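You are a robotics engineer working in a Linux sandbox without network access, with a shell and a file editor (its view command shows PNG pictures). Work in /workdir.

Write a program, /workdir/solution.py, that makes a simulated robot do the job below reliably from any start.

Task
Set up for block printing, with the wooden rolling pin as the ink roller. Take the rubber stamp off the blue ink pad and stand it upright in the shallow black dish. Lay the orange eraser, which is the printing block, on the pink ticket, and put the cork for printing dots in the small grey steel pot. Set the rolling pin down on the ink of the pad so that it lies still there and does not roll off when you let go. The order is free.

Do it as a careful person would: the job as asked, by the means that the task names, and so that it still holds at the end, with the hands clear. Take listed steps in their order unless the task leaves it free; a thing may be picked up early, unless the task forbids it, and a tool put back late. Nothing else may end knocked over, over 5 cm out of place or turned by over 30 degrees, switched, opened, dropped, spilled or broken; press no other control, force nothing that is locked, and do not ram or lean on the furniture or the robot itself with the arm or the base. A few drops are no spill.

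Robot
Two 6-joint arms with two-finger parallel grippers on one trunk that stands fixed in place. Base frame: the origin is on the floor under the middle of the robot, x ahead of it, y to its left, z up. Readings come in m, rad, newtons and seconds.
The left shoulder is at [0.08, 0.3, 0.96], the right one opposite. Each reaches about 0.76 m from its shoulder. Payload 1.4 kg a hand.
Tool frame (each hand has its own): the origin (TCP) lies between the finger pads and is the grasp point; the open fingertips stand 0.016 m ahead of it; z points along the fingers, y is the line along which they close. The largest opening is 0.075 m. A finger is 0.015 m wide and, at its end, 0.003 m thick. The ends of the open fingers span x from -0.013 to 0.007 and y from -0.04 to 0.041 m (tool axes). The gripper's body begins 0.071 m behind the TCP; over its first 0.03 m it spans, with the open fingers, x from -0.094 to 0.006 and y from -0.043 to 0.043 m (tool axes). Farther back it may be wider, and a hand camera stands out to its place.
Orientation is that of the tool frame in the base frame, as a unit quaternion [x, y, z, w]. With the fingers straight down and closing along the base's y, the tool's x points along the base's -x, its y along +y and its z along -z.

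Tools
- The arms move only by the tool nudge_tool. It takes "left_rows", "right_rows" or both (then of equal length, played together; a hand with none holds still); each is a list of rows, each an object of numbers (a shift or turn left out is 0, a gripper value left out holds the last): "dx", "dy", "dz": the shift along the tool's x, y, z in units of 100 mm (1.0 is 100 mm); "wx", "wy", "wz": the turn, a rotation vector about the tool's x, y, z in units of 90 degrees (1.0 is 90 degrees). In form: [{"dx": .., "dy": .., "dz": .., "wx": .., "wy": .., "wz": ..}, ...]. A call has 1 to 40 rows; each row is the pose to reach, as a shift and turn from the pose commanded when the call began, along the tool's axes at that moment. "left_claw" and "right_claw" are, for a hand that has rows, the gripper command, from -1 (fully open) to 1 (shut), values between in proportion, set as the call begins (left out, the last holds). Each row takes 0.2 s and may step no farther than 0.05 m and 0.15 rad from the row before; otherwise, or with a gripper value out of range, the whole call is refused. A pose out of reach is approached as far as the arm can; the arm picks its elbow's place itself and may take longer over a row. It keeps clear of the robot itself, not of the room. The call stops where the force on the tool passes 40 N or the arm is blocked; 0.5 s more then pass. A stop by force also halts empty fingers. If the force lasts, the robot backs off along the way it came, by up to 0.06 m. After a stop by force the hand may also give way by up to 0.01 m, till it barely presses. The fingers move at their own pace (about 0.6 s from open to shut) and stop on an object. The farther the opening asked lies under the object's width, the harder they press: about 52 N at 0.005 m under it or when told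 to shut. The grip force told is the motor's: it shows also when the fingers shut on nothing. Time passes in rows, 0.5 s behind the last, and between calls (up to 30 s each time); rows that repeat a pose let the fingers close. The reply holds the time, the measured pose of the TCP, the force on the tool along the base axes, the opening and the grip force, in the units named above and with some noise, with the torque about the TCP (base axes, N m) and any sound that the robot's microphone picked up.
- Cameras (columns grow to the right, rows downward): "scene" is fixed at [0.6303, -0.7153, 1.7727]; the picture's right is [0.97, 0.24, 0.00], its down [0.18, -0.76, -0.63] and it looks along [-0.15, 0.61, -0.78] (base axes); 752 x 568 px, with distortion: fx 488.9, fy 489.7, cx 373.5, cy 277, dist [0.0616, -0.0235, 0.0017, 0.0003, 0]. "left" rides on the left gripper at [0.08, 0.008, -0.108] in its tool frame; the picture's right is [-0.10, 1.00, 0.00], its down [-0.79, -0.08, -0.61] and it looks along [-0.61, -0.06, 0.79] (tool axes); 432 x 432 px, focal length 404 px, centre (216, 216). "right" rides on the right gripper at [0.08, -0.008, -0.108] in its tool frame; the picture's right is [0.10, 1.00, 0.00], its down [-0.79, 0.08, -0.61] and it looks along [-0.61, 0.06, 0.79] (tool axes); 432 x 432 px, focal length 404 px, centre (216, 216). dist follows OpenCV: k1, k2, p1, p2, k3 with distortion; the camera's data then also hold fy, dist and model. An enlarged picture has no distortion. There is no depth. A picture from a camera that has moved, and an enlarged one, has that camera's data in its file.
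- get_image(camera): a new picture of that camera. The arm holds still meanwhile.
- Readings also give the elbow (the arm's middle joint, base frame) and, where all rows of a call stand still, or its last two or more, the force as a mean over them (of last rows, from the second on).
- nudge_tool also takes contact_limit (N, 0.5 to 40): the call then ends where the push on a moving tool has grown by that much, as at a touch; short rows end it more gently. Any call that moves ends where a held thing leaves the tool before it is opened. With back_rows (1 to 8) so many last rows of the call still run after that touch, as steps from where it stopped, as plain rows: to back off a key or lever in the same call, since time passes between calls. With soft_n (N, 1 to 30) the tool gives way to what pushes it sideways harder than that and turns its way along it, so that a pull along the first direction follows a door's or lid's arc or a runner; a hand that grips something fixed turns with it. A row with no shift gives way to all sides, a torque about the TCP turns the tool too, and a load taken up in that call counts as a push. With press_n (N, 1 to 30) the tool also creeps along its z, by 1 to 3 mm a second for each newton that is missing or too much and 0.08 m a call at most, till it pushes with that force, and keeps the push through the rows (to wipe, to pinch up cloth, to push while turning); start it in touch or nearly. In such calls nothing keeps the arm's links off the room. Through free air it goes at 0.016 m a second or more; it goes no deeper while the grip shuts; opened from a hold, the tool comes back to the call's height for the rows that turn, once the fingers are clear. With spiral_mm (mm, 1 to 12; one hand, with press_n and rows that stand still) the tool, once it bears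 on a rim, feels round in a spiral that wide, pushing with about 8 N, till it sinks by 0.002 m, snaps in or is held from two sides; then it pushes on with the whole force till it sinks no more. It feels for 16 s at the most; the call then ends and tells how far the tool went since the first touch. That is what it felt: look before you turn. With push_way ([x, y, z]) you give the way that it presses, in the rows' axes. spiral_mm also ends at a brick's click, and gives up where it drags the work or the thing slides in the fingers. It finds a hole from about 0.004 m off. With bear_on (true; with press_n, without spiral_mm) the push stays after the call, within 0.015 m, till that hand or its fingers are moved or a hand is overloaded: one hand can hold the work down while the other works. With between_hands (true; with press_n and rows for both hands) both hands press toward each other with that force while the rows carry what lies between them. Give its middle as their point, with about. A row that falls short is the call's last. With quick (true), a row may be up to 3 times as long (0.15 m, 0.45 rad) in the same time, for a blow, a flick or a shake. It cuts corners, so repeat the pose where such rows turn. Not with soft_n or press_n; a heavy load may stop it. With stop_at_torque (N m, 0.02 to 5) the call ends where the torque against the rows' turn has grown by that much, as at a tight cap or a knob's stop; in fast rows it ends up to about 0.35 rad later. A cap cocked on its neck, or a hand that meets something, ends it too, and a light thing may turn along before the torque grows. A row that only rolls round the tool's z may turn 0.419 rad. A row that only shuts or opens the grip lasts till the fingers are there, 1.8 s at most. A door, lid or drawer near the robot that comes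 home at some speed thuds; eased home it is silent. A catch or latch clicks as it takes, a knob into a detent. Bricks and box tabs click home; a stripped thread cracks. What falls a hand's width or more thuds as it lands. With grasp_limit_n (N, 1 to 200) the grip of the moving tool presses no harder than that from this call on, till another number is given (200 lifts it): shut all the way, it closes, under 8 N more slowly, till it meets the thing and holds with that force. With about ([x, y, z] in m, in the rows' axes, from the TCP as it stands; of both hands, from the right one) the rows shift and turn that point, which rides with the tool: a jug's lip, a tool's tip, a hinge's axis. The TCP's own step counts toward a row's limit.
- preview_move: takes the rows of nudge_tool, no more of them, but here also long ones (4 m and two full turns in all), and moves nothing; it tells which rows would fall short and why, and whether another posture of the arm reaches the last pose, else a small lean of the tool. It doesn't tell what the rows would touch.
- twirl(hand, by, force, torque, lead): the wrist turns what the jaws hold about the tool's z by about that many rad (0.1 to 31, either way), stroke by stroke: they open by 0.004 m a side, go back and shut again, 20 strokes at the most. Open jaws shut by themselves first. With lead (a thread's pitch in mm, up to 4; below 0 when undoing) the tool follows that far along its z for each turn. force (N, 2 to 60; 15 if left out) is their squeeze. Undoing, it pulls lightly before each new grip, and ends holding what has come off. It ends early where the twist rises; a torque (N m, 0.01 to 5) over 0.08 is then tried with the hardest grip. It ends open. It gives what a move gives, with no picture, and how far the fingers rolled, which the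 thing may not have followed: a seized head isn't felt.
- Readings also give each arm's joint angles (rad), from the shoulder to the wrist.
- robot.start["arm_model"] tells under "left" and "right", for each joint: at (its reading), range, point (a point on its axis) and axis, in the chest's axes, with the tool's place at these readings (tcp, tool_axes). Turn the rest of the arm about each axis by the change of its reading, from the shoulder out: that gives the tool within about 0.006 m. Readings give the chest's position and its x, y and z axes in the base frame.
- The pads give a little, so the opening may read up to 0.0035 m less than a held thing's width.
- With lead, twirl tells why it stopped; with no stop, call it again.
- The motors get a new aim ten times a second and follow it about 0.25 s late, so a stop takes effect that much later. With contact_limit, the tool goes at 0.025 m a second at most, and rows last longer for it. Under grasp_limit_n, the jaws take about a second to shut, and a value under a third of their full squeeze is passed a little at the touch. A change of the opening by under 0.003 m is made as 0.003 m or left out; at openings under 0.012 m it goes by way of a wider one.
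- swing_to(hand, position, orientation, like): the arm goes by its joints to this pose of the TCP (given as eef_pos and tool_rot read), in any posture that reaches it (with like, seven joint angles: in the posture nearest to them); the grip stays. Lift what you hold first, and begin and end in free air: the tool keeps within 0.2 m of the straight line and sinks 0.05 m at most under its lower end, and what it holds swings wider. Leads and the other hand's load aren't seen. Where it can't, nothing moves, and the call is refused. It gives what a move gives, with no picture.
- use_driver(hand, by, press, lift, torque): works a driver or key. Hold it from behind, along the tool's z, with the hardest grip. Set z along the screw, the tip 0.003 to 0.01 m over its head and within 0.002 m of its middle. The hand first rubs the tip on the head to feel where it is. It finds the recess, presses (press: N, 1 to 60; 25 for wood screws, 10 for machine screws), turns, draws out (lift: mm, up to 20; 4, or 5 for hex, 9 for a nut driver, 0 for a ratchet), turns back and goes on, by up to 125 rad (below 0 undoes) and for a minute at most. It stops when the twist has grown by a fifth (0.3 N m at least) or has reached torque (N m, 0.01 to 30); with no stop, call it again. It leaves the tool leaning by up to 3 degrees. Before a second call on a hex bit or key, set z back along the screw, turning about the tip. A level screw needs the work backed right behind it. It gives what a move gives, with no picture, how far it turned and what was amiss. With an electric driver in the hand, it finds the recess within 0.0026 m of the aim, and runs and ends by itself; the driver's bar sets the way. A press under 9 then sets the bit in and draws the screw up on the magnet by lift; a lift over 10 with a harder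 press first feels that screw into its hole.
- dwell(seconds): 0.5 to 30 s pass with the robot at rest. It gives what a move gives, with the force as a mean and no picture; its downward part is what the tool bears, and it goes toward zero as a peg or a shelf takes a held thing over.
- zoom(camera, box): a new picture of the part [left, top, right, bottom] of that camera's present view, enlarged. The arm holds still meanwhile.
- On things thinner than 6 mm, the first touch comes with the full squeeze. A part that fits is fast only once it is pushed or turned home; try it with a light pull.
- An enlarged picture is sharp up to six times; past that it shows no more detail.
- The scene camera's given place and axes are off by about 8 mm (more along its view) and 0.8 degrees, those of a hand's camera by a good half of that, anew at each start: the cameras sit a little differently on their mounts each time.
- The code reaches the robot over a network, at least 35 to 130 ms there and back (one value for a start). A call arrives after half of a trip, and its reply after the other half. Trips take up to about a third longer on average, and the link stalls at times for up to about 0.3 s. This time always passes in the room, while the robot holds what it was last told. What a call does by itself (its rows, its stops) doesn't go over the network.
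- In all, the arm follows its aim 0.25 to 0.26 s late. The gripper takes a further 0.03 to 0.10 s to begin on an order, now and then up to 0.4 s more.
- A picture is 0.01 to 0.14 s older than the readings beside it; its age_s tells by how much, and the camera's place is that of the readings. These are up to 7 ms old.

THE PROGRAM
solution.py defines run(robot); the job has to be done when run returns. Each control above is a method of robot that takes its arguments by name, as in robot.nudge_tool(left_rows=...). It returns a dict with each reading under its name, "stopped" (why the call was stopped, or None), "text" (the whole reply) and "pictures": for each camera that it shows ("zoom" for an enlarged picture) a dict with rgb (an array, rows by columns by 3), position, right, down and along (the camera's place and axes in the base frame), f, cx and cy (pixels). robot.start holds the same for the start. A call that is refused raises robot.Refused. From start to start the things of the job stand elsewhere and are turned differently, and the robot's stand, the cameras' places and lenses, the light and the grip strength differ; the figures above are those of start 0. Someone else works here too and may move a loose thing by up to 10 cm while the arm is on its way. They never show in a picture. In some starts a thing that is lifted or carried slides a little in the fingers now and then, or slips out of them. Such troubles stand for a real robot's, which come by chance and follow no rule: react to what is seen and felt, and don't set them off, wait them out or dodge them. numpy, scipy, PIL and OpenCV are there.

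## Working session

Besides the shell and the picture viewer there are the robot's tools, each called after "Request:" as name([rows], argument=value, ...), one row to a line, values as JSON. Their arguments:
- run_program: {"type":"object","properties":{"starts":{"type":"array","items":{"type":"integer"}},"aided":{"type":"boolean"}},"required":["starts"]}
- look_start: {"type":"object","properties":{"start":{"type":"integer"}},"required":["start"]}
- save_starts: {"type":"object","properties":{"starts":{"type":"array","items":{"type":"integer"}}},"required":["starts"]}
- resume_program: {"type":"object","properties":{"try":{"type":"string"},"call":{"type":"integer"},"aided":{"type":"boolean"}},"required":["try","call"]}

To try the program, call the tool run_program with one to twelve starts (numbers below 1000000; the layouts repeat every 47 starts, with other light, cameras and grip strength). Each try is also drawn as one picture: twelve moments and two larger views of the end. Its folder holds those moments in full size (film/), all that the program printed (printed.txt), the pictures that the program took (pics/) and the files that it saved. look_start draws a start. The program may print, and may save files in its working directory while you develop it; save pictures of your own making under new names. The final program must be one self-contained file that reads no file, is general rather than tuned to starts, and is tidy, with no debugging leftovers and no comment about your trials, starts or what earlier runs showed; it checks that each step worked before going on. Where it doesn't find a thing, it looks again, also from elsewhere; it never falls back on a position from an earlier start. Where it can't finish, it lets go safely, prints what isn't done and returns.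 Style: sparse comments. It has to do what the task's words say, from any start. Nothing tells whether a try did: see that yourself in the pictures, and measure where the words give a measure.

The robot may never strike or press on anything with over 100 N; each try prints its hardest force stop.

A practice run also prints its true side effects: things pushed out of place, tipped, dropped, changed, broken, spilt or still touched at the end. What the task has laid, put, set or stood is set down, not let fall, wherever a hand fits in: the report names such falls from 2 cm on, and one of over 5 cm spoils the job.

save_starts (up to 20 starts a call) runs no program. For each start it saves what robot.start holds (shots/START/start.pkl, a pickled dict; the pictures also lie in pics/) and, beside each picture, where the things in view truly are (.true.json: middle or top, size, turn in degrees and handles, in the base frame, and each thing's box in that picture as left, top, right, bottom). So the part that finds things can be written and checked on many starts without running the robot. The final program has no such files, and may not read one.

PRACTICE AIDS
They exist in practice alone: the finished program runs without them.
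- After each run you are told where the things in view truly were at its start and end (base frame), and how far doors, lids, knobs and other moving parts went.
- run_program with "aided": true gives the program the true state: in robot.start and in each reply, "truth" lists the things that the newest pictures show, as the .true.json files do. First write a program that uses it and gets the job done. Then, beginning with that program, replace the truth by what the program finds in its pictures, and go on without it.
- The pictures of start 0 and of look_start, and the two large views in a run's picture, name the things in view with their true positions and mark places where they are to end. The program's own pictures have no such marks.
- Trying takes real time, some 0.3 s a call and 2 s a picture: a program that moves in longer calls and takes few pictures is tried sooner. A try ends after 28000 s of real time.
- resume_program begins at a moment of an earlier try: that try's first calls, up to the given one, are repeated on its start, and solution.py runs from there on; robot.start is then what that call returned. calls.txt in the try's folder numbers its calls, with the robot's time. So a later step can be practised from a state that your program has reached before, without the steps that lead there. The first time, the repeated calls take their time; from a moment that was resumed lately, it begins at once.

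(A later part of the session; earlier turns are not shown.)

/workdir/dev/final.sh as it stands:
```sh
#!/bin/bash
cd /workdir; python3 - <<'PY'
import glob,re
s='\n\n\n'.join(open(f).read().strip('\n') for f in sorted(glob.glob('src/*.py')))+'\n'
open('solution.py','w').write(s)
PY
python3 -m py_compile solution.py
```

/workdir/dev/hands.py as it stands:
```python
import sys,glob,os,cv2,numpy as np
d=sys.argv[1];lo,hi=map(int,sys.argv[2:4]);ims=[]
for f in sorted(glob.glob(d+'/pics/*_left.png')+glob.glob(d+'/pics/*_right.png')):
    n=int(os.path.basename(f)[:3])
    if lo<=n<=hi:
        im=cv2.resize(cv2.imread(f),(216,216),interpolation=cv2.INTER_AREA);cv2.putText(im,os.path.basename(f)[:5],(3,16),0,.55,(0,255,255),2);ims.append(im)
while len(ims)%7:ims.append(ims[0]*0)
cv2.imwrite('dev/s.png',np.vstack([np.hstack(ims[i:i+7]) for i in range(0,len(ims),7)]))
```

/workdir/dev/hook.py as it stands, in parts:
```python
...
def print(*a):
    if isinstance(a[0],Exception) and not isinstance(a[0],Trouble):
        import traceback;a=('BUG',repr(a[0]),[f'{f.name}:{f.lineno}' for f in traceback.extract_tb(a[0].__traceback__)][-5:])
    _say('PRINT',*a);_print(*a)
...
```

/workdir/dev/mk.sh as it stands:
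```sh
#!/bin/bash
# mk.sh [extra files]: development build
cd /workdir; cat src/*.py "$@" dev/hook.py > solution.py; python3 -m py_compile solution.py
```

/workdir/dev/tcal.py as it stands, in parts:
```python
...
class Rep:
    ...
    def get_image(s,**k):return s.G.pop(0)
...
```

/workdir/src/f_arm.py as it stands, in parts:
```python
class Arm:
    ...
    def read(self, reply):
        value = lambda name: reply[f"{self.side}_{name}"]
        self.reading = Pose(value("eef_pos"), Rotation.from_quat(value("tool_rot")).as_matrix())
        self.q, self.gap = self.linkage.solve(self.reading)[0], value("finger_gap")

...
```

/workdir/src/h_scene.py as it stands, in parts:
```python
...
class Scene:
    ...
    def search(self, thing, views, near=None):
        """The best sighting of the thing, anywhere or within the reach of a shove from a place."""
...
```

View /workdir/dev/s.png

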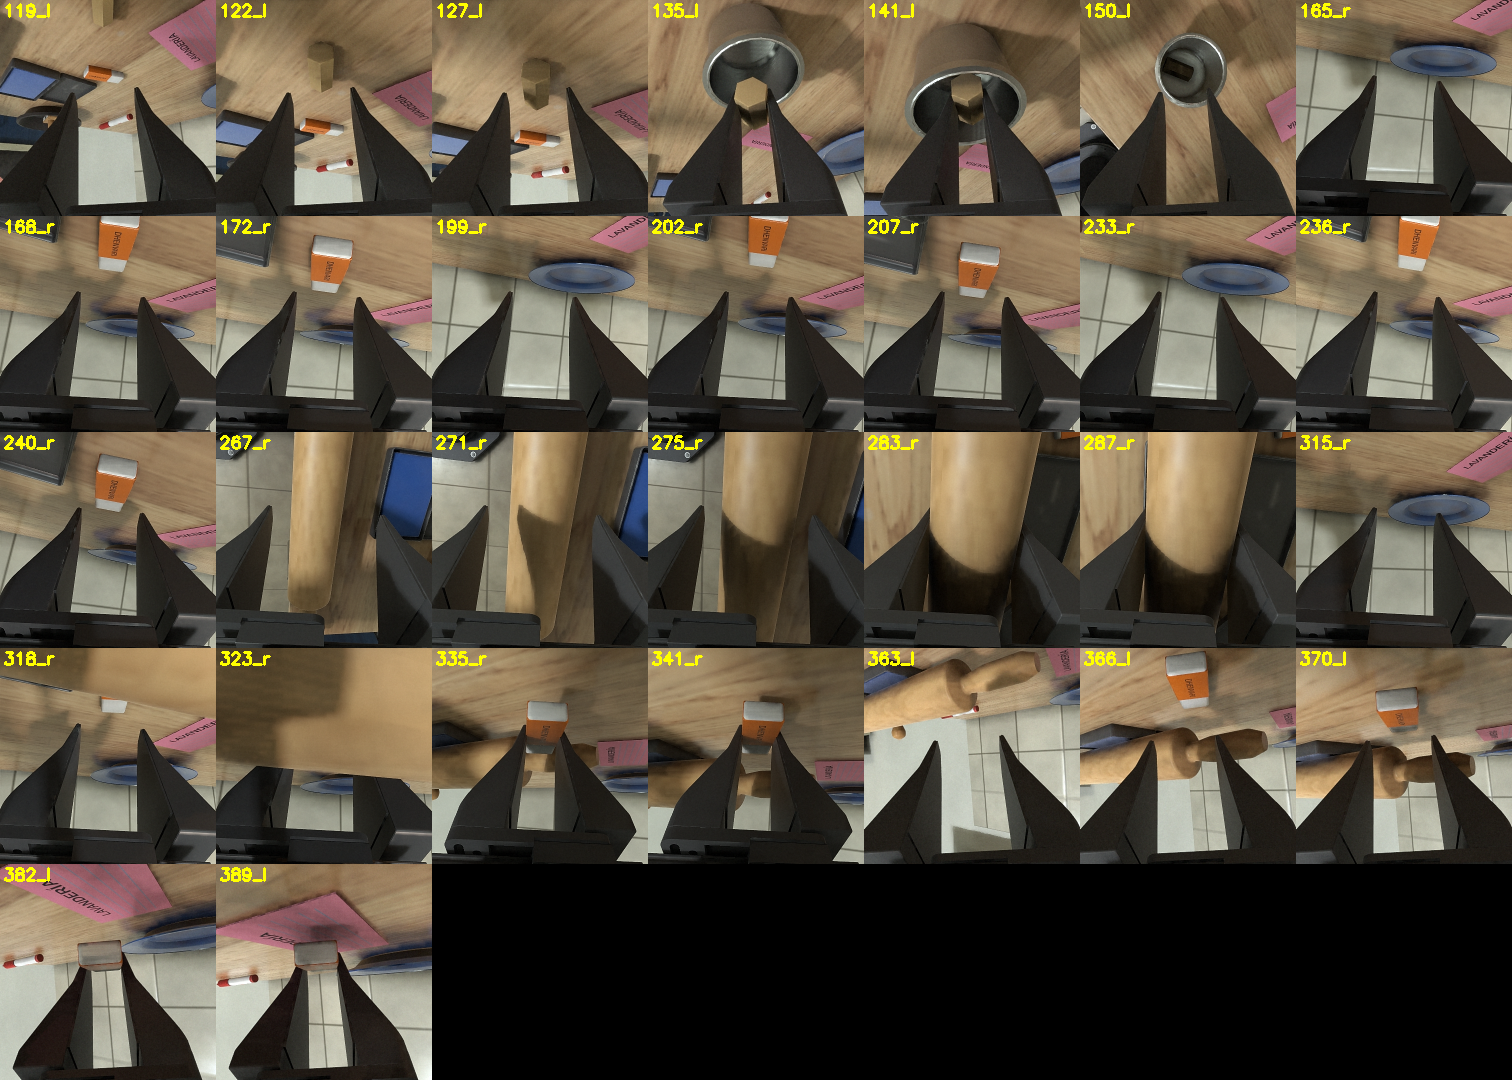

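```bash
cd /workdir; cp solution.py dev/final_033.py; cp -r src src_v033; dev/mk.sh; cat dev/tr.sh; grep -l "slipped" runs/0{2[4-9],3}*/printed.txt | while read f; do echo $f $(grep -c "eraser has slipped" $f) $(grep -c "pin has slipped" $f) $(grep -c "cork has slipped" $f) $(grep -c "stamp has slipped" $f); done
```

```text
#!/bin/bash
# tr.sh RUNDIR [lines]: short trace
grep -E "TAKE|TESTSLIP|DRAG|PRINT|STOP|UPSET|LOST|slid" /workdir/runs/$1/trace.txt | sed -E 's/see .* moved/moved/; s/ +/ /g' | cut -c1-100 | awk '{k=$0; sub(/^[0-9]+s #[0-9]+ (moved [0-9]+ )?/,"",k); if(k!=p)print; p=k}' | head -${2:-40}
runs/024_start336/printed.txt 1 0 0 0
runs/024_start344/printed.txt 1 0 0 0
runs/025_start329/printed.txt 2 1 1 1
runs/025_start355/printed.txt 1 1 1 1
runs/027_start380/printed.txt 1 0 0 0
runs/027_start418/printed.txt 1 0 0 0
runs/030_start492/printed.txt 0 1 0 0
runs/033_start511/printed.txt 3 0 0 0
runs/033_start516/printed.txt 0 1 0 0
```

Request:
run_program(starts=[511,516], aided=true)

```text
start 511: the program ran to its end; ended at 448 s after 236 calls; force stops 0; side effects: none; picture: runs/034_start511/film.png
truly, at the start (base frame, m): rubber stamp middle [0.514, -0.194, 0.963], turned -90.0 degrees; dark dish middle [0.621, -0.344, 0.926], turned 92.0 degrees; eraser middle [0.606, -0.1, 0.916], turned 15.0 degrees; laundry ticket middle [0.659, 0.035, 0.911], turned 172.0 degrees; cork middle [0.516, 0.015, 0.921], turned -141.0 degrees; small steel pot middle [0.517, 0.203, 0.943], turned -47.0 degrees; rolling pin middle [0.399, -0.199, 0.938], turned 90.0 degrees; ink pad top [0.514, -0.194, 0.924], turned -90.0 degrees; ink pad middle [0.55, -0.194, 0.918], turned -90.0 degrees
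truly, at the end (base frame, m): rubber stamp middle [0.626, -0.344, 0.953], turned -81.0 degrees; dark dish middle [0.621, -0.344, 0.926], turned 92.0 degrees; eraser middle [0.649, 0.03, 0.918], turned 12.0 degrees; laundry ticket middle [0.659, 0.035, 0.911], turned 172.0 degrees; cork middle [0.517, 0.21, 0.924], turned -136.0 degrees; small steel pot middle [0.517, 0.204, 0.943], turned -47.0 degrees; rolling pin middle [0.516, -0.193, 0.954], turned 91.0 degrees
truly, parts that move: cupboard door turns from 0 (shut) to 94 (open) degrees: 0 at the start, 0 to 0 on the way, 0 at the end
real 413 cpu 56 sim 447.8 calls 236

start 516: the program ran to its end; ended at 496 s after 261 calls; force stops 0; side effects: none; picture: runs/034_start516/film.png
truly, at the start (base frame, m): rubber stamp middle [0.545, 0.01, 0.963], turned -90.0 degrees; dark dish middle [0.668, -0.2, 0.926], turned -168.0 degrees; eraser middle [0.667, 0.131, 0.916], turned -146.0 degrees; laundry ticket middle [0.625, 0.343, 0.911], turned 107.0 degrees; cork middle [0.488, 0.218, 0.921], turned -82.0 degrees; small steel pot middle [0.485, 0.428, 0.943], turned 100.0 degrees; rolling pin middle [0.421, -0.036, 0.938], turned 88.0 degrees; ink pad top [0.545, 0.01, 0.924], turned -90.0 degrees; ink pad middle [0.581, 0.01, 0.918], turned -90.0 degrees
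truly, at the end (base frame, m): rubber stamp middle [0.671, -0.2, 0.953], turned -90.0 degrees; dark dish middle [0.668, -0.2, 0.926], turned -168.0 degrees; eraser middle [0.633, 0.343, 0.918], turned -179.0 degrees; laundry ticket middle [0.626, 0.343, 0.911], turned 107.0 degrees; cork middle [0.484, 0.435, 0.924], turned -51.0 degrees; small steel pot middle [0.485, 0.428, 0.943], turned 100.0 degrees; rolling pin middle [0.536, 0.01, 0.954], turned 95.0 degrees
the eraser has slipped out
real 462 cpu 63 sim 495.2 calls 261
```

```bash
cd /workdir; grep -A22 "TAKE eraser" runs/034_start511/trace.txt | cut -c1-170 | head -30; echo ------; grep -A24 "TAKE eraser" runs/034_start516/trace.txt | cut -c1-170 | head -60
```

```text
280s #135 TAKE eraser right 1.0/6.2 h15 l-3 t42 [597.6 -93.4 927.2] gap 41
286s #136   grip 41 -> 41.099999999999994 shift [-0.4  0.5 -1.3]
298s #140   reg 681 [ 1.  -0.7 -0.5  0.1  0.1  0. ]
298s #141   see tic 0.88/1.2 pad 0.79/1.0 dis 0.65/0.8 pin 0.63/0.9 sta 0.66/1.0 era 0.85/1.0 moved 0  
301s #143   reg 514 [ 0.6 -0.7 -0.9  0.1  0.1 -0.1]
301s #144   see tic 0.88/1.1 pad 0.77/1.1 dis 0.65/0.8 pin 0.60/1.0 sta 0.68/1.0 era 0.79/1.8>0.80 moved 0  
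303s #145   settle 0.3
305s #146   settle 1.1
305s #147   reg 238 [ 0.  -0.1 -1.3  0.   0.2 -0.1]
305s #148   see tic 0.96/0.6 pad 0.76/1.1 dis 0.66/0.8 pin 0.60/0.9 sta 0.70/1.0 era 0.78/1.7 moved 0  
309s #150   settle 3.0 1.7
310s #151   settle 1.0
310s #151   down h15 l-3 t42 stop 5 at [0.2 0.7 5.8]
313s #153   pressed at [-0.3 -0.1  0.5] aim -5 F [3.6, 1.4, 5.0]
315s #154   grip 0 -> 21.3 shift [ 1.1  1.9 -0.8]
315s #154   gripped gap 0.0213 hold [ 3.6 -0.  11.7]
319s #156   settle 6.2 4.0
319s #156 PUT onto_goal
322s #158   reg 218 [ 0.5 -0.8 -1.6 -0.1  0.2 -0.1]
322s #159   see era 0.56/0.8>0.57 tic 0.79/1.4>0.79 pad 0.78/1.0 dis 0.78/0.4 pin 0.68/0.6 moved 1  
326s #161   settle 4.0 2.5
329s #163   settle 3.8 1.6
329s #164   reg 93 [ 0.5 -0.7 -1.6 -0.1  0.1 -0. ]
------
283s #138 TAKE eraser left 2.8/2.8 h13 l-5 t45 [654.3 135.3 928.3] gap 50
287s #139   grip 50 -> 50.3 shift [-0.3 -0.4 -2.3]
299s #143   reg None [0. 0. 0. 0. 0. 0.]
299s #143   reg None [0. 0. 0. 0. 0. 0.]
299s #144   see tic 0.98/0.9 pad 0.78/0.3 pot 0.85/0.6 pin 0.71/0.2 era 0.81/1.0 moved 0  
303s #146   reg 377 [-2.4  0.7 -0.4 -0.2  0.2 -0.1]
303s #147   see tic 0.98/0.9 pad 0.72/0.1 pot 0.84/0.6 pin 0.53/0.1 era 0.80/1.2>0.78 moved 3  
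306s #149   settle 4.3 2.1
308s #150   settle 0.9
308s #151   reg 243 [-1.4  0.5 -1.2 -0.1  0.2 -0. ]
308s #152   see tic 0.98/0.9 pot 0.87/0.6 pin 0.50/0.1 era 0.73/1.4 moved 0  
310s #153   settle 1.3
311s #154   settle 1.4
311s #154   down h13 l-5 t45 stop 5 at [-0.8 -0.   6.2]
314s #156   pressed at [1.3 0.9 1.4] aim -5 F [-2.2, 0.8, 1.7]
316s #157   grip 0 -> 21.1 shift [ 0.7 -1.5  0.2]
316s #157   gripped gap 0.0211 hold [ 6.4  0.  13.4]
318s #158   settle 0.9
318s #158 PUT onto_goal
321s #159 STOPPED stopped in row 8 (left hand): the held thing left the tool; the commanded pose is now the measured one
326s #161 PRINT the eraser has slipped out
338s #169   see tic 0.99/1.0>0.99 pad 0.80/1.0>0.78 dis 0.64/1.0>0.62 pot 0.87/1.0>0.87 pin 0.68/1.0>0.68 sta 0.76/1.0>0.78 era 0.11/1.0>0.86 moved 0  
338s #169 TAKE eraser left 0.8/0.9 h-3 l0 t40 [652.1 196.8 926.4] gap 42
343s #170   grip 42 -> 42.1 shift [-0.1 -0.1  0.1]
354s #174   reg 265 [-1.8  0.7  0.1 -0.1  0.2  0.1]
354s #175   see tic 0.99/1.0 pot 0.85/1.0 pin 0.61/0.1 era 0.85/1.0 moved 0  
358s #177   reg 469 [-1.7  0.7  0.2 -0.1  0.2  0.1]
358s #178   see tic 0.99/1.0 pot 0.86/1.0 era 0.86/1.5>0.86 moved 0  
360s #179   settle 1.5
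362s #180   settle 0.9
362s #181   reg 325 [-1.1  0.5  0.1 -0.2  0.1  0.1]
362s #182   see tic 0.98/1.0 pot 0.85/1.0 era 0.81/1.2 moved 0  
365s #184   settle 2.6 4.5
366s #185   settle 1.4
366s #185   down h-3 l0 t40 stop 5 at [-2.3  0.1  5.5]
370s #187   pressed at [ 2.1 -0.8  2.5] aim -5 F [7.3, -2.0, 3.9]
372s #188   grip 0 -> 21.1 shift [ 1.5  0.  -0.3]
372s #188   gripped gap 0.0211 hold [ 6.3  0.  11.3]
374s #189   settle 1.7
374s #189 PUT onto_goal
377s #191   reg 373 [-0.3 -2.4 -1.  -0.3  0.2 -0.2]
377s #192   see era 0.50/0.5>0.46 tic 0.78/1.1>0.76 pot 0.87/1.0 moved 1  
380s #193   settle 1.4
382s #195   settle 3.1 1.7
382s #196   reg 250 [ 0.4 -2.1 -1.1 -0.3  0.2 -0.2]
382s #197   see era 0.48/0.5>0.50 tic 0.71/1.3 pot 0.86/1.0 moved 0  
384s #198   settle 1.9
```

```bash
cd /workdir; sed -n 140,185p runs/033_start511/calls.txt | tr '\n' ';'; echo; sed -n 140,175p runs/034_start511/calls.txt | tr '\n' ';'; python3 dev/hands.py runs/033_start516 150 400
```

```text
140 297.4 s get_image;141 297.8 s zoom;142 299.5 s nudge_tool;143 301.5 s nudge_tool;144 301.6 s get_image;145 302.0 s zoom;146 303.8 s nudge_tool;147 305.2 s nudge_tool;148 306.2 s nudge_tool;149 307.2 s nudge_tool;150 308.6 s nudge_tool;151 310.1 s nudge_tool;152 312.1 s nudge_tool;153 314.7 s nudge_tool;154 316.3 s dwell;155 319.5 s nudge_tool;156 324.3 s nudge_tool;157 329.7 s nudge_tool;158 331.6 s nudge_tool;159 332.4 s swing_to;160 332.5 s zoom;161 332.6 s zoom;162 332.8 s zoom;163 332.9 s zoom;164 339.3 s nudge_tool;165 344.7 s nudge_tool;166 346.6 s nudge_tool;167 351.4 s nudge_tool;168 351.5 s get_image;169 352.1 s zoom;170 355.1 s nudge_tool;171 355.1 s get_image;172 355.6 s zoom;173 358.1 s nudge_tool;174 359.4 s nudge_tool;175 361.2 s nudge_tool;176 361.3 s get_image;177 361.7 s zoom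;178 363.2 s nudge_tool;179 364.8 s nudge_tool;180 365.9 s nudge_tool;181 367.5 s nudge_tool;182 368.9 s nudge_tool;183 370.9 s nudge_tool;184 373.6 s nudge_tool;185 375.2 s dwell;
140 297.9 s get_image;141 298.4 s zoom;142 301.4 s nudge_tool;143 301.5 s get_image;144 301.9 s zoom;145 303.4 s nudge_tool;146 305.4 s nudge_tool;147 305.5 s get_image;148 305.9 s zoom;149 307.5 s nudge_tool;150 308.8 s nudge_tool;151 310.2 s nudge_tool;152 311.8 s nudge_tool;153 313.2 s nudge_tool;154 315.4 s nudge_tool;155 317.4 s nudge_tool;156 318.8 s nudge_tool;157 322.1 s nudge_tool;158 322.2 s get_image;159 322.5 s zoom;160 324.5 s nudge_tool;161 325.7 s nudge_tool;162 327.7 s nudge_tool;163 329.0 s nudge_tool;164 329.1 s get_image;165 329.4 s zoom;166 330.6 s nudge_tool;167 331.6 s nudge_tool;168 332.9 s nudge_tool;169 334.2 s nudge_tool;170 335.2 s nudge_tool;171 336.8 s nudge_tool;172 338.4 s nudge_tool;173 340.0 s nudge_tool;174 341.4 s nudge_tool;175 344.4 s nudge_tool;
```

View /workdir/dev/s.png

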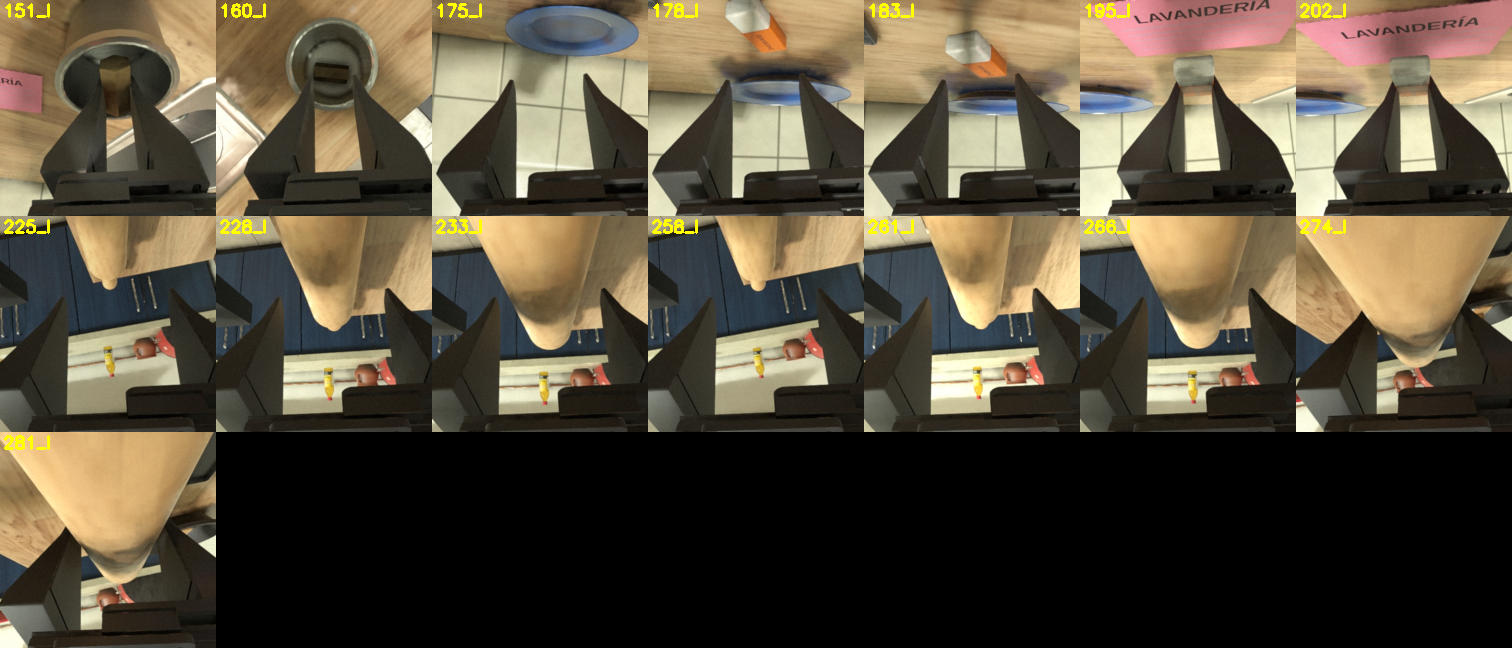

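```bash
cd /workdir; cat > dev/teslip.py <<'PY'
import glob,re,numpy as np
rows=[]
for f in sorted(glob.glob('runs/0[23]*/trace.txt')):
    if int(f[5:8])<22 or 'TESTSLIP' in open(f).read(): continue
    L=open(f).read().split('\n')
    idx=[i for i,l in enumerate(L) if 'TAKE' in l or 'DRAG' in l]+[len(L)]
    for a,b in zip(idx,idx[1:]):
        if 'TAKE eraser' not in L[a]: continue
        seg='\n'.join(L[a:b])
        m=re.search(r'TAKE eraser (\w+) \S+ h(\S+) l(\S+) t(\S+) .* gap (\d+)',L[a])
        g=re.search(r'(\d+)s #\d+\s+gripped gap (\S+) hold \[(.*?)\]',seg)
        p=re.search(r'pressed at \[(.*?)\] aim (\S+) F \[(.*?)\]',seg)
        s=re.search(r'grip 0 -> \S+ shift \[(.*?)\]',seg)
        if not g: continue
        sl=re.search(r'(\d+)s #\d+ STOPPED.*left the tool',seg) or re.search(r'(\d+)s #\d+ PRINT the eraser has slipped',seg)
        h=np.array(g[3].split(),float);pp=np.array(p[1].split(),float);sh=np.array(s[1].split(),float)
        rows.append((f[5:-10],m[1],float(m[3]),float(m[4]),int(m[5]),float(g[2])*1e3,h[0],h[2],pp[2],float(p[2]),float(p[3].split(',')[2]),sh[2],int(sl[1])-int(g[1]) if sl else None,'slid' in seg))
print(len(rows))
A=np.array([r[2:12] for r in rows],float);S=np.array([r[12] is not None for r in rows])
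np.set_printoptions(precision=1,suppress=True,linewidth=200)
print('lean tilt open gap hx hz pressz aim Fz shiftz')
for q in (5,25,50,75,95): print(q,np.percentile(A[~S],q,0))
for r in rows:
    if r[12] is not None: print(r[0],r[1],np.array(r[2:12]),r[12:])
print('slid',[r[0] for r in rows if r[13]])
PY
python3 dev/teslip.py; awk 'NR>=150&&NR<=222' runs/033_start511/calls.txt | grep -B3 dwell | tr '\n' ';'
```

```text
75
lean tilt open gap hx hz pressz aim Fz shiftz
5 [-5.  32.2 41.  20.9 -4.  10.2 -0.5 -8.  -0.2 -1.6]
25 [ 0.  42.  42.  21.1  1.  11.4  0.2 -5.   1.9 -0.6]
50 [ 0.  48.  44.  21.2  3.  12.9  0.8 -5.   3.5 -0.2]
75 [ 5.  48.  47.  21.3  4.5 17.2  1.7 -5.   4.8 -0. ]
95 [ 8.  50.  65.5 43.7  5.9 22.1  2.3 -5.   6.3  0.5]
024_start336 left [ -5.  -15.   40.   21.5  -1.3  14.1   1.6  -5.    3.8  -0.8] (1, False)
024_start344 left [ 8.  50.  46.  21.2  4.  11.5 -0.9 -8.   3.6 -1.1] (3, False)
027_start380 left [-3.  48.  46.  21.3 -6.4 23.2  0.2 -5.   6.  -0.5] (11, False)
027_start418 right [-5.  47.  50.  21.6 -0.2 18.6  1.3 -5.   1.5 -1.4] (4, False)
034_start516 left [-5.  45.  50.  21.1  6.4 13.4  1.4 -5.   1.7  0.2] (5, False)
slid ['022_start293', '022_start295', '023_start332', '024_start355', '024_start360', '027_start376', '027_start434', '028_start475', '028_start475', '028_start479', '029_start483', '029_start484', '029_start486', '030_start493', '030_start497', '030_start498', '030_start500', '030_start502', '031_start507', '031_start508']
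151 310.1 s nudge_tool;152 312.1 s nudge_tool;153 314.7 s nudge_tool;154 316.3 s dwell;--;182 368.9 s nudge_tool;183 370.9 s nudge_tool;184 373.6 s nudge_tool;185 375.2 s dwell;--;213 429.6 s nudge_tool;214 431.6 s nudge_tool;215 433.7 s nudge_tool;216 435.3 s dwell;
```

```bash
cd /workdir; cat > solution.py <<'PY'
import numpy as np
from scipy.spatial.transform import Rotation
def show(tag,r):
    t=[(x.get('middle'),x.get('turn')) for x in r.get('truth',[]) if 'eraser' in x['name']]
    print(tag,round(r['time'],1),r['right_eef_pos'],r['right_finger_gap'],r['right_gripper_force'],r['right_ft_force'],r.get('stopped'),t)
def run(robot):
    s=robot.start;show('start',s)
    show('pic',robot.get_image(camera='right'))
    R=Rotation.from_quat(s['right_tool_rot']).as_matrix()
    for i in range(5):
        d=R.T@[0,0,0.06]
        try:
            r=robot.nudge_tool(right_rows=[dict(zip(('dx','dy','dz'),(d*k/3).tolist())) for k in (1,2,3)]);show('up',r)
        except robot.Refused as e: print(e)
        show('pic',robot.get_image(camera='right'))
PY
```

```text
(no output)
```

Request:
resume_program(try="033_start511", call=152, aided=true)

```text
start 511: the program crashed; ended at 312 s after 1 calls; force stops 0; side effects: eraser is still touched; picture: runs/035_start511/film.png
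truly, at the start (base frame, m): rubber stamp middle [0.514, -0.194, 0.963], turned -90.0 degrees; dark dish middle [0.621, -0.344, 0.926], turned 92.0 degrees; eraser middle [0.606, -0.1, 0.916], turned 15.0 degrees; laundry ticket middle [0.659, 0.035, 0.911], turned 172.0 degrees; cork middle [0.516, 0.015, 0.921], turned -141.0 degrees; small steel pot middle [0.517, 0.203, 0.943], turned -47.0 degrees; rolling pin middle [0.399, -0.199, 0.938], turned 90.0 degrees; ink pad top [0.514, -0.194, 0.924], turned -90.0 degrees; ink pad middle [0.55, -0.194, 0.918], turned -90.0 degrees
truly, at the end (base frame, m): rubber stamp middle [0.626, -0.344, 0.953], turned -81.0 degrees; dark dish middle [0.623, -0.344, 0.926], turned 91.0 degrees; eraser middle [0.606, -0.098, 0.916], turned 15.0 degrees; laundry ticket middle [0.659, 0.035, 0.911], turned 172.0 degrees; small steel pot middle [0.517, 0.203, 0.943], turned -47.0 degrees; rolling pin middle [0.399, -0.199, 0.938], turned 90.0 degrees; ink pad top [0.514, -0.194, 0.924], turned -90.0 degrees; ink pad middle [0.55, -0.194, 0.918], turned -90.0 degrees; marker pen middle [0.8, -0.304, 0.919], turned -90.0 degrees; lunch plate middle [0.86, 0.05, 0.922], turned -90.0 degrees
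truly, parts that move: cupboard door turns from 0 (shut) to 94 (open) degrees: 0 at the start, 0 to 0 on the way, 0 at the end
start 312.1 [0.6034, -0.0991, 0.9233] 0.0213 26.4 [-4.6, -2.1, 0.5] None [(None, None)]
Traceback (most recent call last):
  File "solution.py", line 8, in run
    show('pic',robot.get_image(camera='right'))
    ~~~~^^^^^^^^^^^^^^^^^^^^^^^^^^^^^^^^^^^^^^^
  File "solution.py", line 5, in show
    print(tag,round(r['time'],1),r['right_eef_pos'],r['right_finger_gap'],r['right_gripper_force'],r['right_ft_force'],r.get('stopped'),t)
                    ~^^^^^^^^
KeyError: 'time'
```

```bash
cd /workdir; python3 - <<'PY'
s=open('solution.py').read()
s=s.replace("""    t=[(x.get('middle'),x.get('turn')) for x in r.get('truth',[]) if 'eraser' in x['name']]
""","""    t=[{k:v for k,v in x.items() if k not in ('name','box','size')} for x in r.get('truth',[]) if 'eraser' in x['name']]
    if 'time' not in r: return print(tag,t)
""").replace("r.get('stopped'),t)","r.get('stopped'))")
open('solution.py','w').write(s)
PY
```

```text
(no output)
```

Request:
resume_program(try="033_start511", call=152, aided=true)

```text
start 511: the program ran to its end; ended at 319 s after 11 calls; force stops 0; side effects: eraser is still touched; picture: runs/036_start511/film.png
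truly, at the start (base frame, m): rubber stamp middle [0.514, -0.194, 0.963], turned -90.0 degrees; dark dish middle [0.621, -0.344, 0.926], turned 92.0 degrees; eraser middle [0.606, -0.1, 0.916], turned 15.0 degrees; laundry ticket middle [0.659, 0.035, 0.911], turned 172.0 degrees; cork middle [0.516, 0.015, 0.921], turned -141.0 degrees; small steel pot middle [0.517, 0.203, 0.943], turned -47.0 degrees; rolling pin middle [0.399, -0.199, 0.938], turned 90.0 degrees; ink pad top [0.514, -0.194, 0.924], turned -90.0 degrees; ink pad middle [0.55, -0.194, 0.918], turned -90.0 degrees
truly, at the end (base frame, m): rubber stamp middle [0.626, -0.344, 0.953], turned -81.0 degrees; dark dish middle [0.623, -0.344, 0.926], turned 91.0 degrees; eraser middle [0.603, -0.1, 0.935], turned 14.0 degrees; laundry ticket middle [0.659, 0.035, 0.911], turned 172.0 degrees; small steel pot middle [0.517, 0.203, 0.943], turned -47.0 degrees; rolling pin middle [0.399, -0.199, 0.938], turned 90.0 degrees; ink pad top [0.514, -0.194, 0.924], turned -90.0 degrees; ink pad middle [0.55, -0.194, 0.918], turned -90.0 degrees; marker pen middle [0.8, -0.304, 0.919], turned -90.0 degrees; lunch plate middle [0.86, 0.05, 0.922], turned -90.0 degrees
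start 312.1 [0.6034, -0.0991, 0.9233] 0.0213 26.4 [-4.6, -2.1, 0.5] None
pic [{'centre': [0.606, -0.098, 0.916], 'yaw': 15.0, 'tilt': 0, 'foot_top_z': [0.91, 0.922]}]
up 313.4 [0.6034, -0.1, 0.9239] 0.0213 26.7 [-3.7, -1.8, -0.4] None
pic [{'centre': [0.605, -0.099, 0.916], 'yaw': 15.0, 'tilt': 0, 'foot_top_z': [0.91, 0.922]}]
up 314.7 [0.6008, -0.1009, 0.9265] 0.0213 26.5 [-6.2, -1.7, -2.1] None
pic [{'centre': [0.603, -0.1, 0.918], 'yaw': 14.0, 'tilt': 1, 'foot_top_z': [0.912, 0.925]}]
up 316.1 [0.6005, -0.1018, 0.9305] 0.0213 26.2 [-6.8, -3.0, -0.7] None
pic [{'centre': [0.602, -0.101, 0.922], 'yaw': 14.0, 'tilt': 1, 'foot_top_z': [0.916, 0.929]}]
up 317.4 [0.6012, -0.1005, 0.938] 0.0213 26.4 [-6.3, -2.0, -1.9] None
pic [{'centre': [0.603, -0.1, 0.93], 'yaw': 14.0, 'tilt': 1, 'foot_top_z': [0.923, 0.936]}]
up 318.7 [0.6012, -0.1003, 0.9434] 0.0213 26.4 [-2.0, -1.1, -2.0] None
pic [{'centre': [0.603, -0.1, 0.935], 'yaw': 14.0, 'tilt': 1, 'foot_top_z': [0.928, 0.941]}]
```

```bash
cd /workdir; ls runs/036_start511/pics | tail; python3 - <<'PY'
import glob,cv2,numpy as np
fs=sorted(glob.glob('runs/036_start511/pics/*_right.png'))[-6:]
ims=[cv2.resize(cv2.imread(f)[40:280,100:340],(420,420),interpolation=cv2.INTER_CUBIC) for f in (fs[0],fs[2],fs[5])]
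cv2.imwrite('dev/s.png',np.hstack(ims))
PY
```

```text
186_right.json
186_right.png
188_right.json
188_right.png
190_right.json
190_right.png
192_right.json
192_right.png
194_right.json
194_right.png
```

View /workdir/dev/s.png

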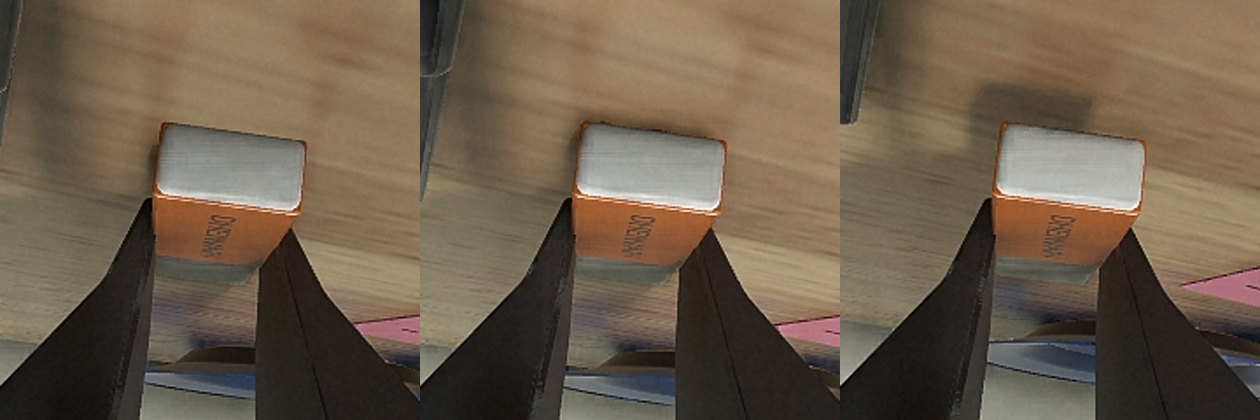

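```bash
cd /workdir; cat > solution.py <<'PY'
import numpy as np
def run(robot):
    print(robot.start.get('stopped'));print([robot.start[k] for k in ('time','right_eef_pos','right_finger_gap','right_gripper_force')], robot.start['text'][:200])
    r=robot.get_image(camera='right')
    print([{k:v for k,v in x.items() if k not in ('name','box','size')} for x in r.get('truth',[]) if 'eraser' in x['name']])
PY
```

```text
(no output)
```

Request:
resume_program(try="033_start511", call=153, aided=true)

```text
start 511: the program ran to its end; ended at 314 s after 1 calls; force stops 0; side effects: eraser is still touched; picture: runs/037_start511/film.png
truly, at the start (base frame, m): rubber stamp middle [0.514, -0.194, 0.963], turned -90.0 degrees; dark dish middle [0.621, -0.344, 0.926], turned 92.0 degrees; eraser middle [0.606, -0.1, 0.916], turned 15.0 degrees; laundry ticket middle [0.659, 0.035, 0.911], turned 172.0 degrees; cork middle [0.516, 0.015, 0.921], turned -141.0 degrees; small steel pot middle [0.517, 0.203, 0.943], turned -47.0 degrees; rolling pin middle [0.399, -0.199, 0.938], turned 90.0 degrees; ink pad top [0.514, -0.194, 0.924], turned -90.0 degrees; ink pad middle [0.55, -0.194, 0.918], turned -90.0 degrees
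truly, at the end (base frame, m): rubber stamp middle [0.626, -0.344, 0.953], turned -81.0 degrees; dark dish middle [0.623, -0.344, 0.926], turned 91.0 degrees; eraser middle [0.604, -0.1, 0.932], turned 14.0 degrees; laundry ticket middle [0.659, 0.035, 0.911], turned 172.0 degrees; small steel pot middle [0.517, 0.203, 0.943], turned -47.0 degrees; rolling pin middle [0.399, -0.199, 0.938], turned 90.0 degrees; ink pad top [0.514, -0.194, 0.924], turned -90.0 degrees; ink pad middle [0.55, -0.194, 0.918], turned -90.0 degrees; marker pen middle [0.8, -0.304, 0.919], turned -90.0 degrees; lunch plate middle [0.86, 0.05, 0.922], turned -90.0 degrees
None
[314.1, [0.6014, -0.0988, 0.9411], 0.0213, 26.7] time: 314.1
left_eef_pos: [-0.1533, 0.5936, 1.1935]
left_tool_rot: [0.814, -0.415, -0.36, -0.188]
left_ft_force: [1.6, -1.7, -2.7]
left_ft_torque: [0.0, 0.03, 0.01]
left_finger_gap: 0.0304
left_grippe
[{'centre': [0.604, -0.1, 0.932], 'yaw': 14.0, 'tilt': 1, 'foot_top_z': [0.926, 0.938]}]
```

```bash
cd /workdir; dev/final.sh; cmp solution.py dev/final_033.py && echo same
```

```text
same
```

Request:
run_program(starts=[528,529,530,531,532,533,534,535], aided=false)

```text
start 528: the program ran to its end; ended at 557 s after 285 calls; force stops 0; side effects: none; picture: runs/038_start528/film.png
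truly, at the start (base frame, m): rubber stamp middle [0.514, -0.135, 0.963], turned -90.0 degrees; dark dish middle [0.641, -0.301, 0.926], turned -94.0 degrees; eraser middle [0.667, -0.031, 0.916], turned 132.0 degrees; laundry ticket middle [0.609, 0.112, 0.911], turned 111.0 degrees; cork middle [0.509, 0.158, 0.921], turned -169.0 degrees; small steel pot middle [0.462, 0.284, 0.943], turned -73.0 degrees; rolling pin middle [0.426, -0.058, 0.938], turned 87.0 degrees; ink pad top [0.514, -0.135, 0.924], turned -90.0 degrees; ink pad middle [0.55, -0.135, 0.918], turned -90.0 degrees
truly, at the end (base frame, m): rubber stamp middle [0.646, -0.301, 0.953], turned -80.0 degrees; dark dish middle [0.643, -0.301, 0.926], turned -94.0 degrees; eraser middle [0.618, 0.107, 0.918], turned 151.0 degrees; laundry ticket middle [0.609, 0.112, 0.911], turned 111.0 degrees; cork middle [0.46, 0.293, 0.924], turned -135.0 degrees; small steel pot middle [0.462, 0.284, 0.943], turned -73.0 degrees; rolling pin middle [0.51, -0.136, 0.954], turned 80.0 degrees

start 529: the program ran to its end; ended at 447 s after 233 calls; force stops 0; side effects: none; picture: runs/038_start529/film.png
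truly, at the start (base frame, m): rubber stamp middle [0.514, -0.087, 0.963], turned -90.0 degrees; dark dish middle [0.671, -0.302, 0.926], turned -162.0 degrees; eraser middle [0.61, 0.13, 0.916], turned 131.0 degrees; laundry ticket middle [0.622, 0.298, 0.913], turned -43.0 degrees; cork middle [0.488, 0.076, 0.921], turned -171.0 degrees; small steel pot middle [0.476, 0.207, 0.943], turned 67.0 degrees; rolling pin middle [0.425, -0.087, 0.938], turned -90.0 degrees; ink pad top [0.514, -0.087, 0.924], turned -90.0 degrees; ink pad middle [0.55, -0.087, 0.918], turned -90.0 degrees; cupboard door middle [0.427, -0.145, 0.51], turned to 0.0 degrees (shut 0.0, open 94.0)
truly, at the end (base frame, m): rubber stamp middle [0.674, -0.3, 0.953], turned -80.0 degrees; dark dish middle [0.674, -0.302, 0.926], turned -163.0 degrees; eraser middle [0.632, 0.298, 0.919], turned 136.0 degrees; laundry ticket middle [0.625, 0.298, 0.913], turned -45.0 degrees; cork middle [0.482, 0.211, 0.924], turned -147.0 degrees; small steel pot middle [0.476, 0.207, 0.943], turned 67.0 degrees; rolling pin middle [0.515, -0.083, 0.954], turned -90.0 degrees
truly, parts that move: cupboard door turns from 0 (shut) to 94 (open) degrees: 0 at the start, 0 to 0 on the way, 0 at the end; tap lever turns from 0 (shut) to 40 (open) degrees: 0 at the start, 0 to 0 on the way, 0 at the end; tap spout turns from 0 (shut) to 60 (open) degrees: 0 at the start, 0 to 0 on the way, 0 at the end

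start 530: the program ran to its end; ended at 524 s after 269 calls; force stops 0; side effects: none; picture: runs/038_start530/film.png
truly, at the start (base frame, m): rubber stamp middle [0.575, -0.29, 0.963], turned -90.0 degrees; dark dish middle [0.654, -0.456, 0.926], turned -72.0 degrees; eraser middle [0.717, -0.208, 0.916], turned -108.0 degrees; laundry ticket middle [0.664, 0.07, 0.911], turned -137.0 degrees; cork middle [0.553, -0.09, 0.921], turned 50.0 degrees; small steel pot middle [0.49, 0.09, 0.943], turned -37.0 degrees; rolling pin middle [0.436, -0.254, 0.938], turned 89.0 degrees; ink pad top [0.575, -0.29, 0.924], turned -90.0 degrees; ink pad middle [0.611, -0.29, 0.918], turned -90.0 degrees; cupboard door middle [0.427, -0.245, 0.51], turned to 0.0 degrees (shut 0.0, open 94.0)
truly, at the end (base frame, m): rubber stamp middle [0.657, -0.457, 0.953], turned -79.0 degrees; dark dish middle [0.654, -0.456, 0.926], turned -72.0 degrees; eraser middle [0.636, 0.059, 0.918], turned -133.0 degrees; laundry ticket middle [0.665, 0.071, 0.911], turned -137.0 degrees; cork middle [0.479, 0.09, 0.924], turned 64.0 degrees; small steel pot middle [0.49, 0.09, 0.943], turned -37.0 degrees; rolling pin middle [0.579, -0.291, 0.954], turned 75.0 degrees
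truly, parts that move: cupboard door turns from 0 (shut) to 94 (open) degrees: 0 at the start, 0 to 0 on the way, 0 at the end

start 531: the program ran to its end; ended at 458 s after 226 calls; force stops 0; side effects: none; picture: runs/038_start531/film.png
truly, at the start (base frame, m): rubber stamp middle [0.514, -0.159, 0.963], turned -90.0 degrees; dark dish middle [0.549, -0.308, 0.926], turned -87.0 degrees; eraser middle [0.662, 0.117, 0.916], turned 139.0 degrees; laundry ticket middle [0.542, 0.005, 0.911], turned -97.0 degrees; cork middle [0.459, 0.095, 0.921], turned 118.0 degrees; small steel pot middle [0.424, 0.229, 0.943], turned -93.0 degrees; rolling pin middle [0.411, -0.15, 0.938], turned -86.0 degrees; ink pad top [0.514, -0.159, 0.924], turned -90.0 degrees; ink pad middle [0.55, -0.159, 0.918], turned -90.0 degrees
truly, at the end (base frame, m): rubber stamp middle [0.549, -0.306, 0.953], turned -88.0 degrees; dark dish middle [0.55, -0.308, 0.926], turned -87.0 degrees; eraser middle [0.549, 0.0, 0.918], turned 134.0 degrees; laundry ticket middle [0.543, 0.004, 0.911], turned -97.0 degrees; small steel pot middle [0.424, 0.229, 0.943], turned -93.0 degrees; rolling pin middle [0.516, -0.157, 0.954], turned -120.0 degrees
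truly, parts that move: cupboard door turns from 0 (shut) to 94 (open) degrees: 0 at the start, 0 to 0 on the way, 0 at the end

start 532: the program ran to its end; ended at 493 s after 260 calls; force stops 0; side effects: none; picture: runs/038_start532/film.png
truly, at the start (base frame, m): rubber stamp middle [0.514, -0.157, 0.963], turned -90.0 degrees; dark dish middle [0.57, -0.317, 0.926], turned -90.0 degrees; eraser middle [0.666, 0.149, 0.916], turned 104.0 degrees; laundry ticket middle [0.557, 0.063, 0.911], turned 4.0 degrees; cork middle [0.655, -0.053, 0.921], turned -130.0 degrees; small steel pot middle [0.468, 0.176, 0.943], turned 3.0 degrees; rolling pin middle [0.419, -0.153, 0.938], turned -86.0 degrees; ink pad top [0.514, -0.157, 0.924], turned -90.0 degrees; ink pad middle [0.55, -0.157, 0.918], turned -90.0 degrees
truly, at the end (base frame, m): rubber stamp middle [0.572, -0.319, 0.953], turned -90.0 degrees; dark dish middle [0.57, -0.317, 0.926], turned -90.0 degrees; eraser middle [0.569, 0.063, 0.918], turned 161.0 degrees; laundry ticket middle [0.557, 0.063, 0.911], turned 4.0 degrees; cork middle [0.46, 0.183, 0.924], turned -134.0 degrees; small steel pot middle [0.468, 0.176, 0.943], turned 3.0 degrees; rolling pin middle [0.512, -0.162, 0.954], turned -110.0 degrees
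truly, parts that move: cupboard door turns from 0 (shut) to 94 (open) degrees: 0 at the start, 0 to 0 on the way, 0 at the end

start 533: the program ran to its end; ended at 453 s after 236 calls; force stops 0; side effects: none; picture: runs/038_start533/film.png
truly, at the start (base frame, m): rubber stamp middle [0.514, -0.118, 0.963], turned -90.0 degrees; dark dish middle [0.65, -0.301, 0.926], turned -134.0 degrees; eraser middle [0.562, 0.076, 0.916], turned -125.0 degrees; laundry ticket middle [0.604, 0.266, 0.911], turned -120.0 degrees; cork middle [0.566, -0.003, 0.921], turned -69.0 degrees; small steel pot middle [0.464, 0.161, 0.943], turned -103.0 degrees; rolling pin middle [0.425, -0.118, 0.938], turned -90.0 degrees; ink pad top [0.514, -0.118, 0.924], turned -90.0 degrees; ink pad middle [0.55, -0.118, 0.918], turned -90.0 degrees; cupboard door middle [0.427, -0.145, 0.51], turned to 0.0 degrees (shut 0.0, open 94.0)
truly, at the end (base frame, m): rubber stamp middle [0.653, -0.3, 0.953], turned -70.0 degrees; dark dish middle [0.653, -0.301, 0.926], turned -134.0 degrees; eraser middle [0.604, 0.266, 0.918], turned -176.0 degrees; laundry ticket middle [0.604, 0.266, 0.911], turned -120.0 degrees; small steel pot middle [0.464, 0.161, 0.943], turned -103.0 degrees; rolling pin middle [0.518, -0.121, 0.954], turned -91.0 degrees
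truly, parts that move: cupboard door turns from 0 (shut) to 94 (open) degrees: 0 at the start, 0 to 0 on the way, 0 at the end

start 534: the program ran to its end; ended at 516 s after 268 calls; force stops 0; side effects: none; picture: runs/038_start534/film.png
truly, at the start (base frame, m): rubber stamp middle [0.569, 0.01, 0.963], turned -90.0 degrees; dark dish middle [0.663, -0.172, 0.926], turned 69.0 degrees; eraser middle [0.682, 0.154, 0.916], turned 95.0 degrees; laundry ticket middle [0.651, 0.411, 0.911], turned 121.0 degrees; cork middle [0.55, 0.097, 0.921], turned 77.0 degrees; small steel pot middle [0.464, 0.432, 0.943], turned 62.0 degrees; rolling pin middle [0.48, 0.01, 0.938], turned -90.0 degrees; ink pad top [0.569, 0.01, 0.924], turned -90.0 degrees; ink pad middle [0.605, 0.01, 0.918], turned -90.0 degrees
truly, at the end (base frame, m): rubber stamp middle [0.666, -0.174, 0.953], turned -100.0 degrees; dark dish middle [0.663, -0.172, 0.926], turned 69.0 degrees; eraser middle [0.653, 0.413, 0.918], turned 151.0 degrees; laundry ticket middle [0.651, 0.411, 0.911], turned 121.0 degrees; cork middle [0.46, 0.421, 0.924], turned 130.0 degrees; small steel pot middle [0.464, 0.432, 0.943], turned 62.0 degrees; rolling pin middle [0.57, 0.003, 0.954], turned -95.0 degrees
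truly, parts that move: cupboard door turns from 0 (shut) to 94 (open) degrees: 0 at the start, 0 to 0 on the way, 0 at the end

start 535: the program ran to its end; ended at 543 s after 277 calls; force stops 0; side effects: none; picture: runs/038_start535/film.png
truly, at the start (base frame, m): rubber stamp middle [0.514, -0.084, 0.963], turned -90.0 degrees; dark dish middle [0.677, -0.27, 0.926], turned 87.0 degrees; eraser middle [0.624, 0.139, 0.916], turned -26.0 degrees; laundry ticket middle [0.631, 0.276, 0.911], turned 39.0 degrees; cork middle [0.498, -0.004, 0.921], turned 88.0 degrees; small steel pot middle [0.43, 0.277, 0.943], turned -35.0 degrees; rolling pin middle [0.425, -0.084, 0.938], turned -90.0 degrees; ink pad top [0.514, -0.084, 0.924], turned -90.0 degrees; ink pad middle [0.55, -0.084, 0.918], turned -90.0 degrees; cupboard door middle [0.427, -0.145, 0.51], turned to 0.0 degrees (shut 0.0, open 94.0)
truly, at the end (base frame, m): rubber stamp middle [0.679, -0.269, 0.953], turned -69.0 degrees; dark dish middle [0.677, -0.27, 0.926], turned 87.0 degrees; eraser middle [0.634, 0.277, 0.918], turned -30.0 degrees; laundry ticket middle [0.633, 0.276, 0.911], turned 39.0 degrees; cork middle [0.426, 0.288, 0.924], turned 65.0 degrees; small steel pot middle [0.43, 0.277, 0.943], turned -35.0 degrees; rolling pin middle [0.521, -0.082, 0.954], turned -90.0 degrees
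truly, parts that move: cupboard door turns from 0 (shut) to 94 (open) degrees: 0 at the start, 0 to 0 on the way, 0 at the end; tap lever turns from 0 (shut) to 40 (open) degrees: 0 at the start, 0 to 0 on the way, 0 at the end
the stamp has slipped out
something is not where it was
```

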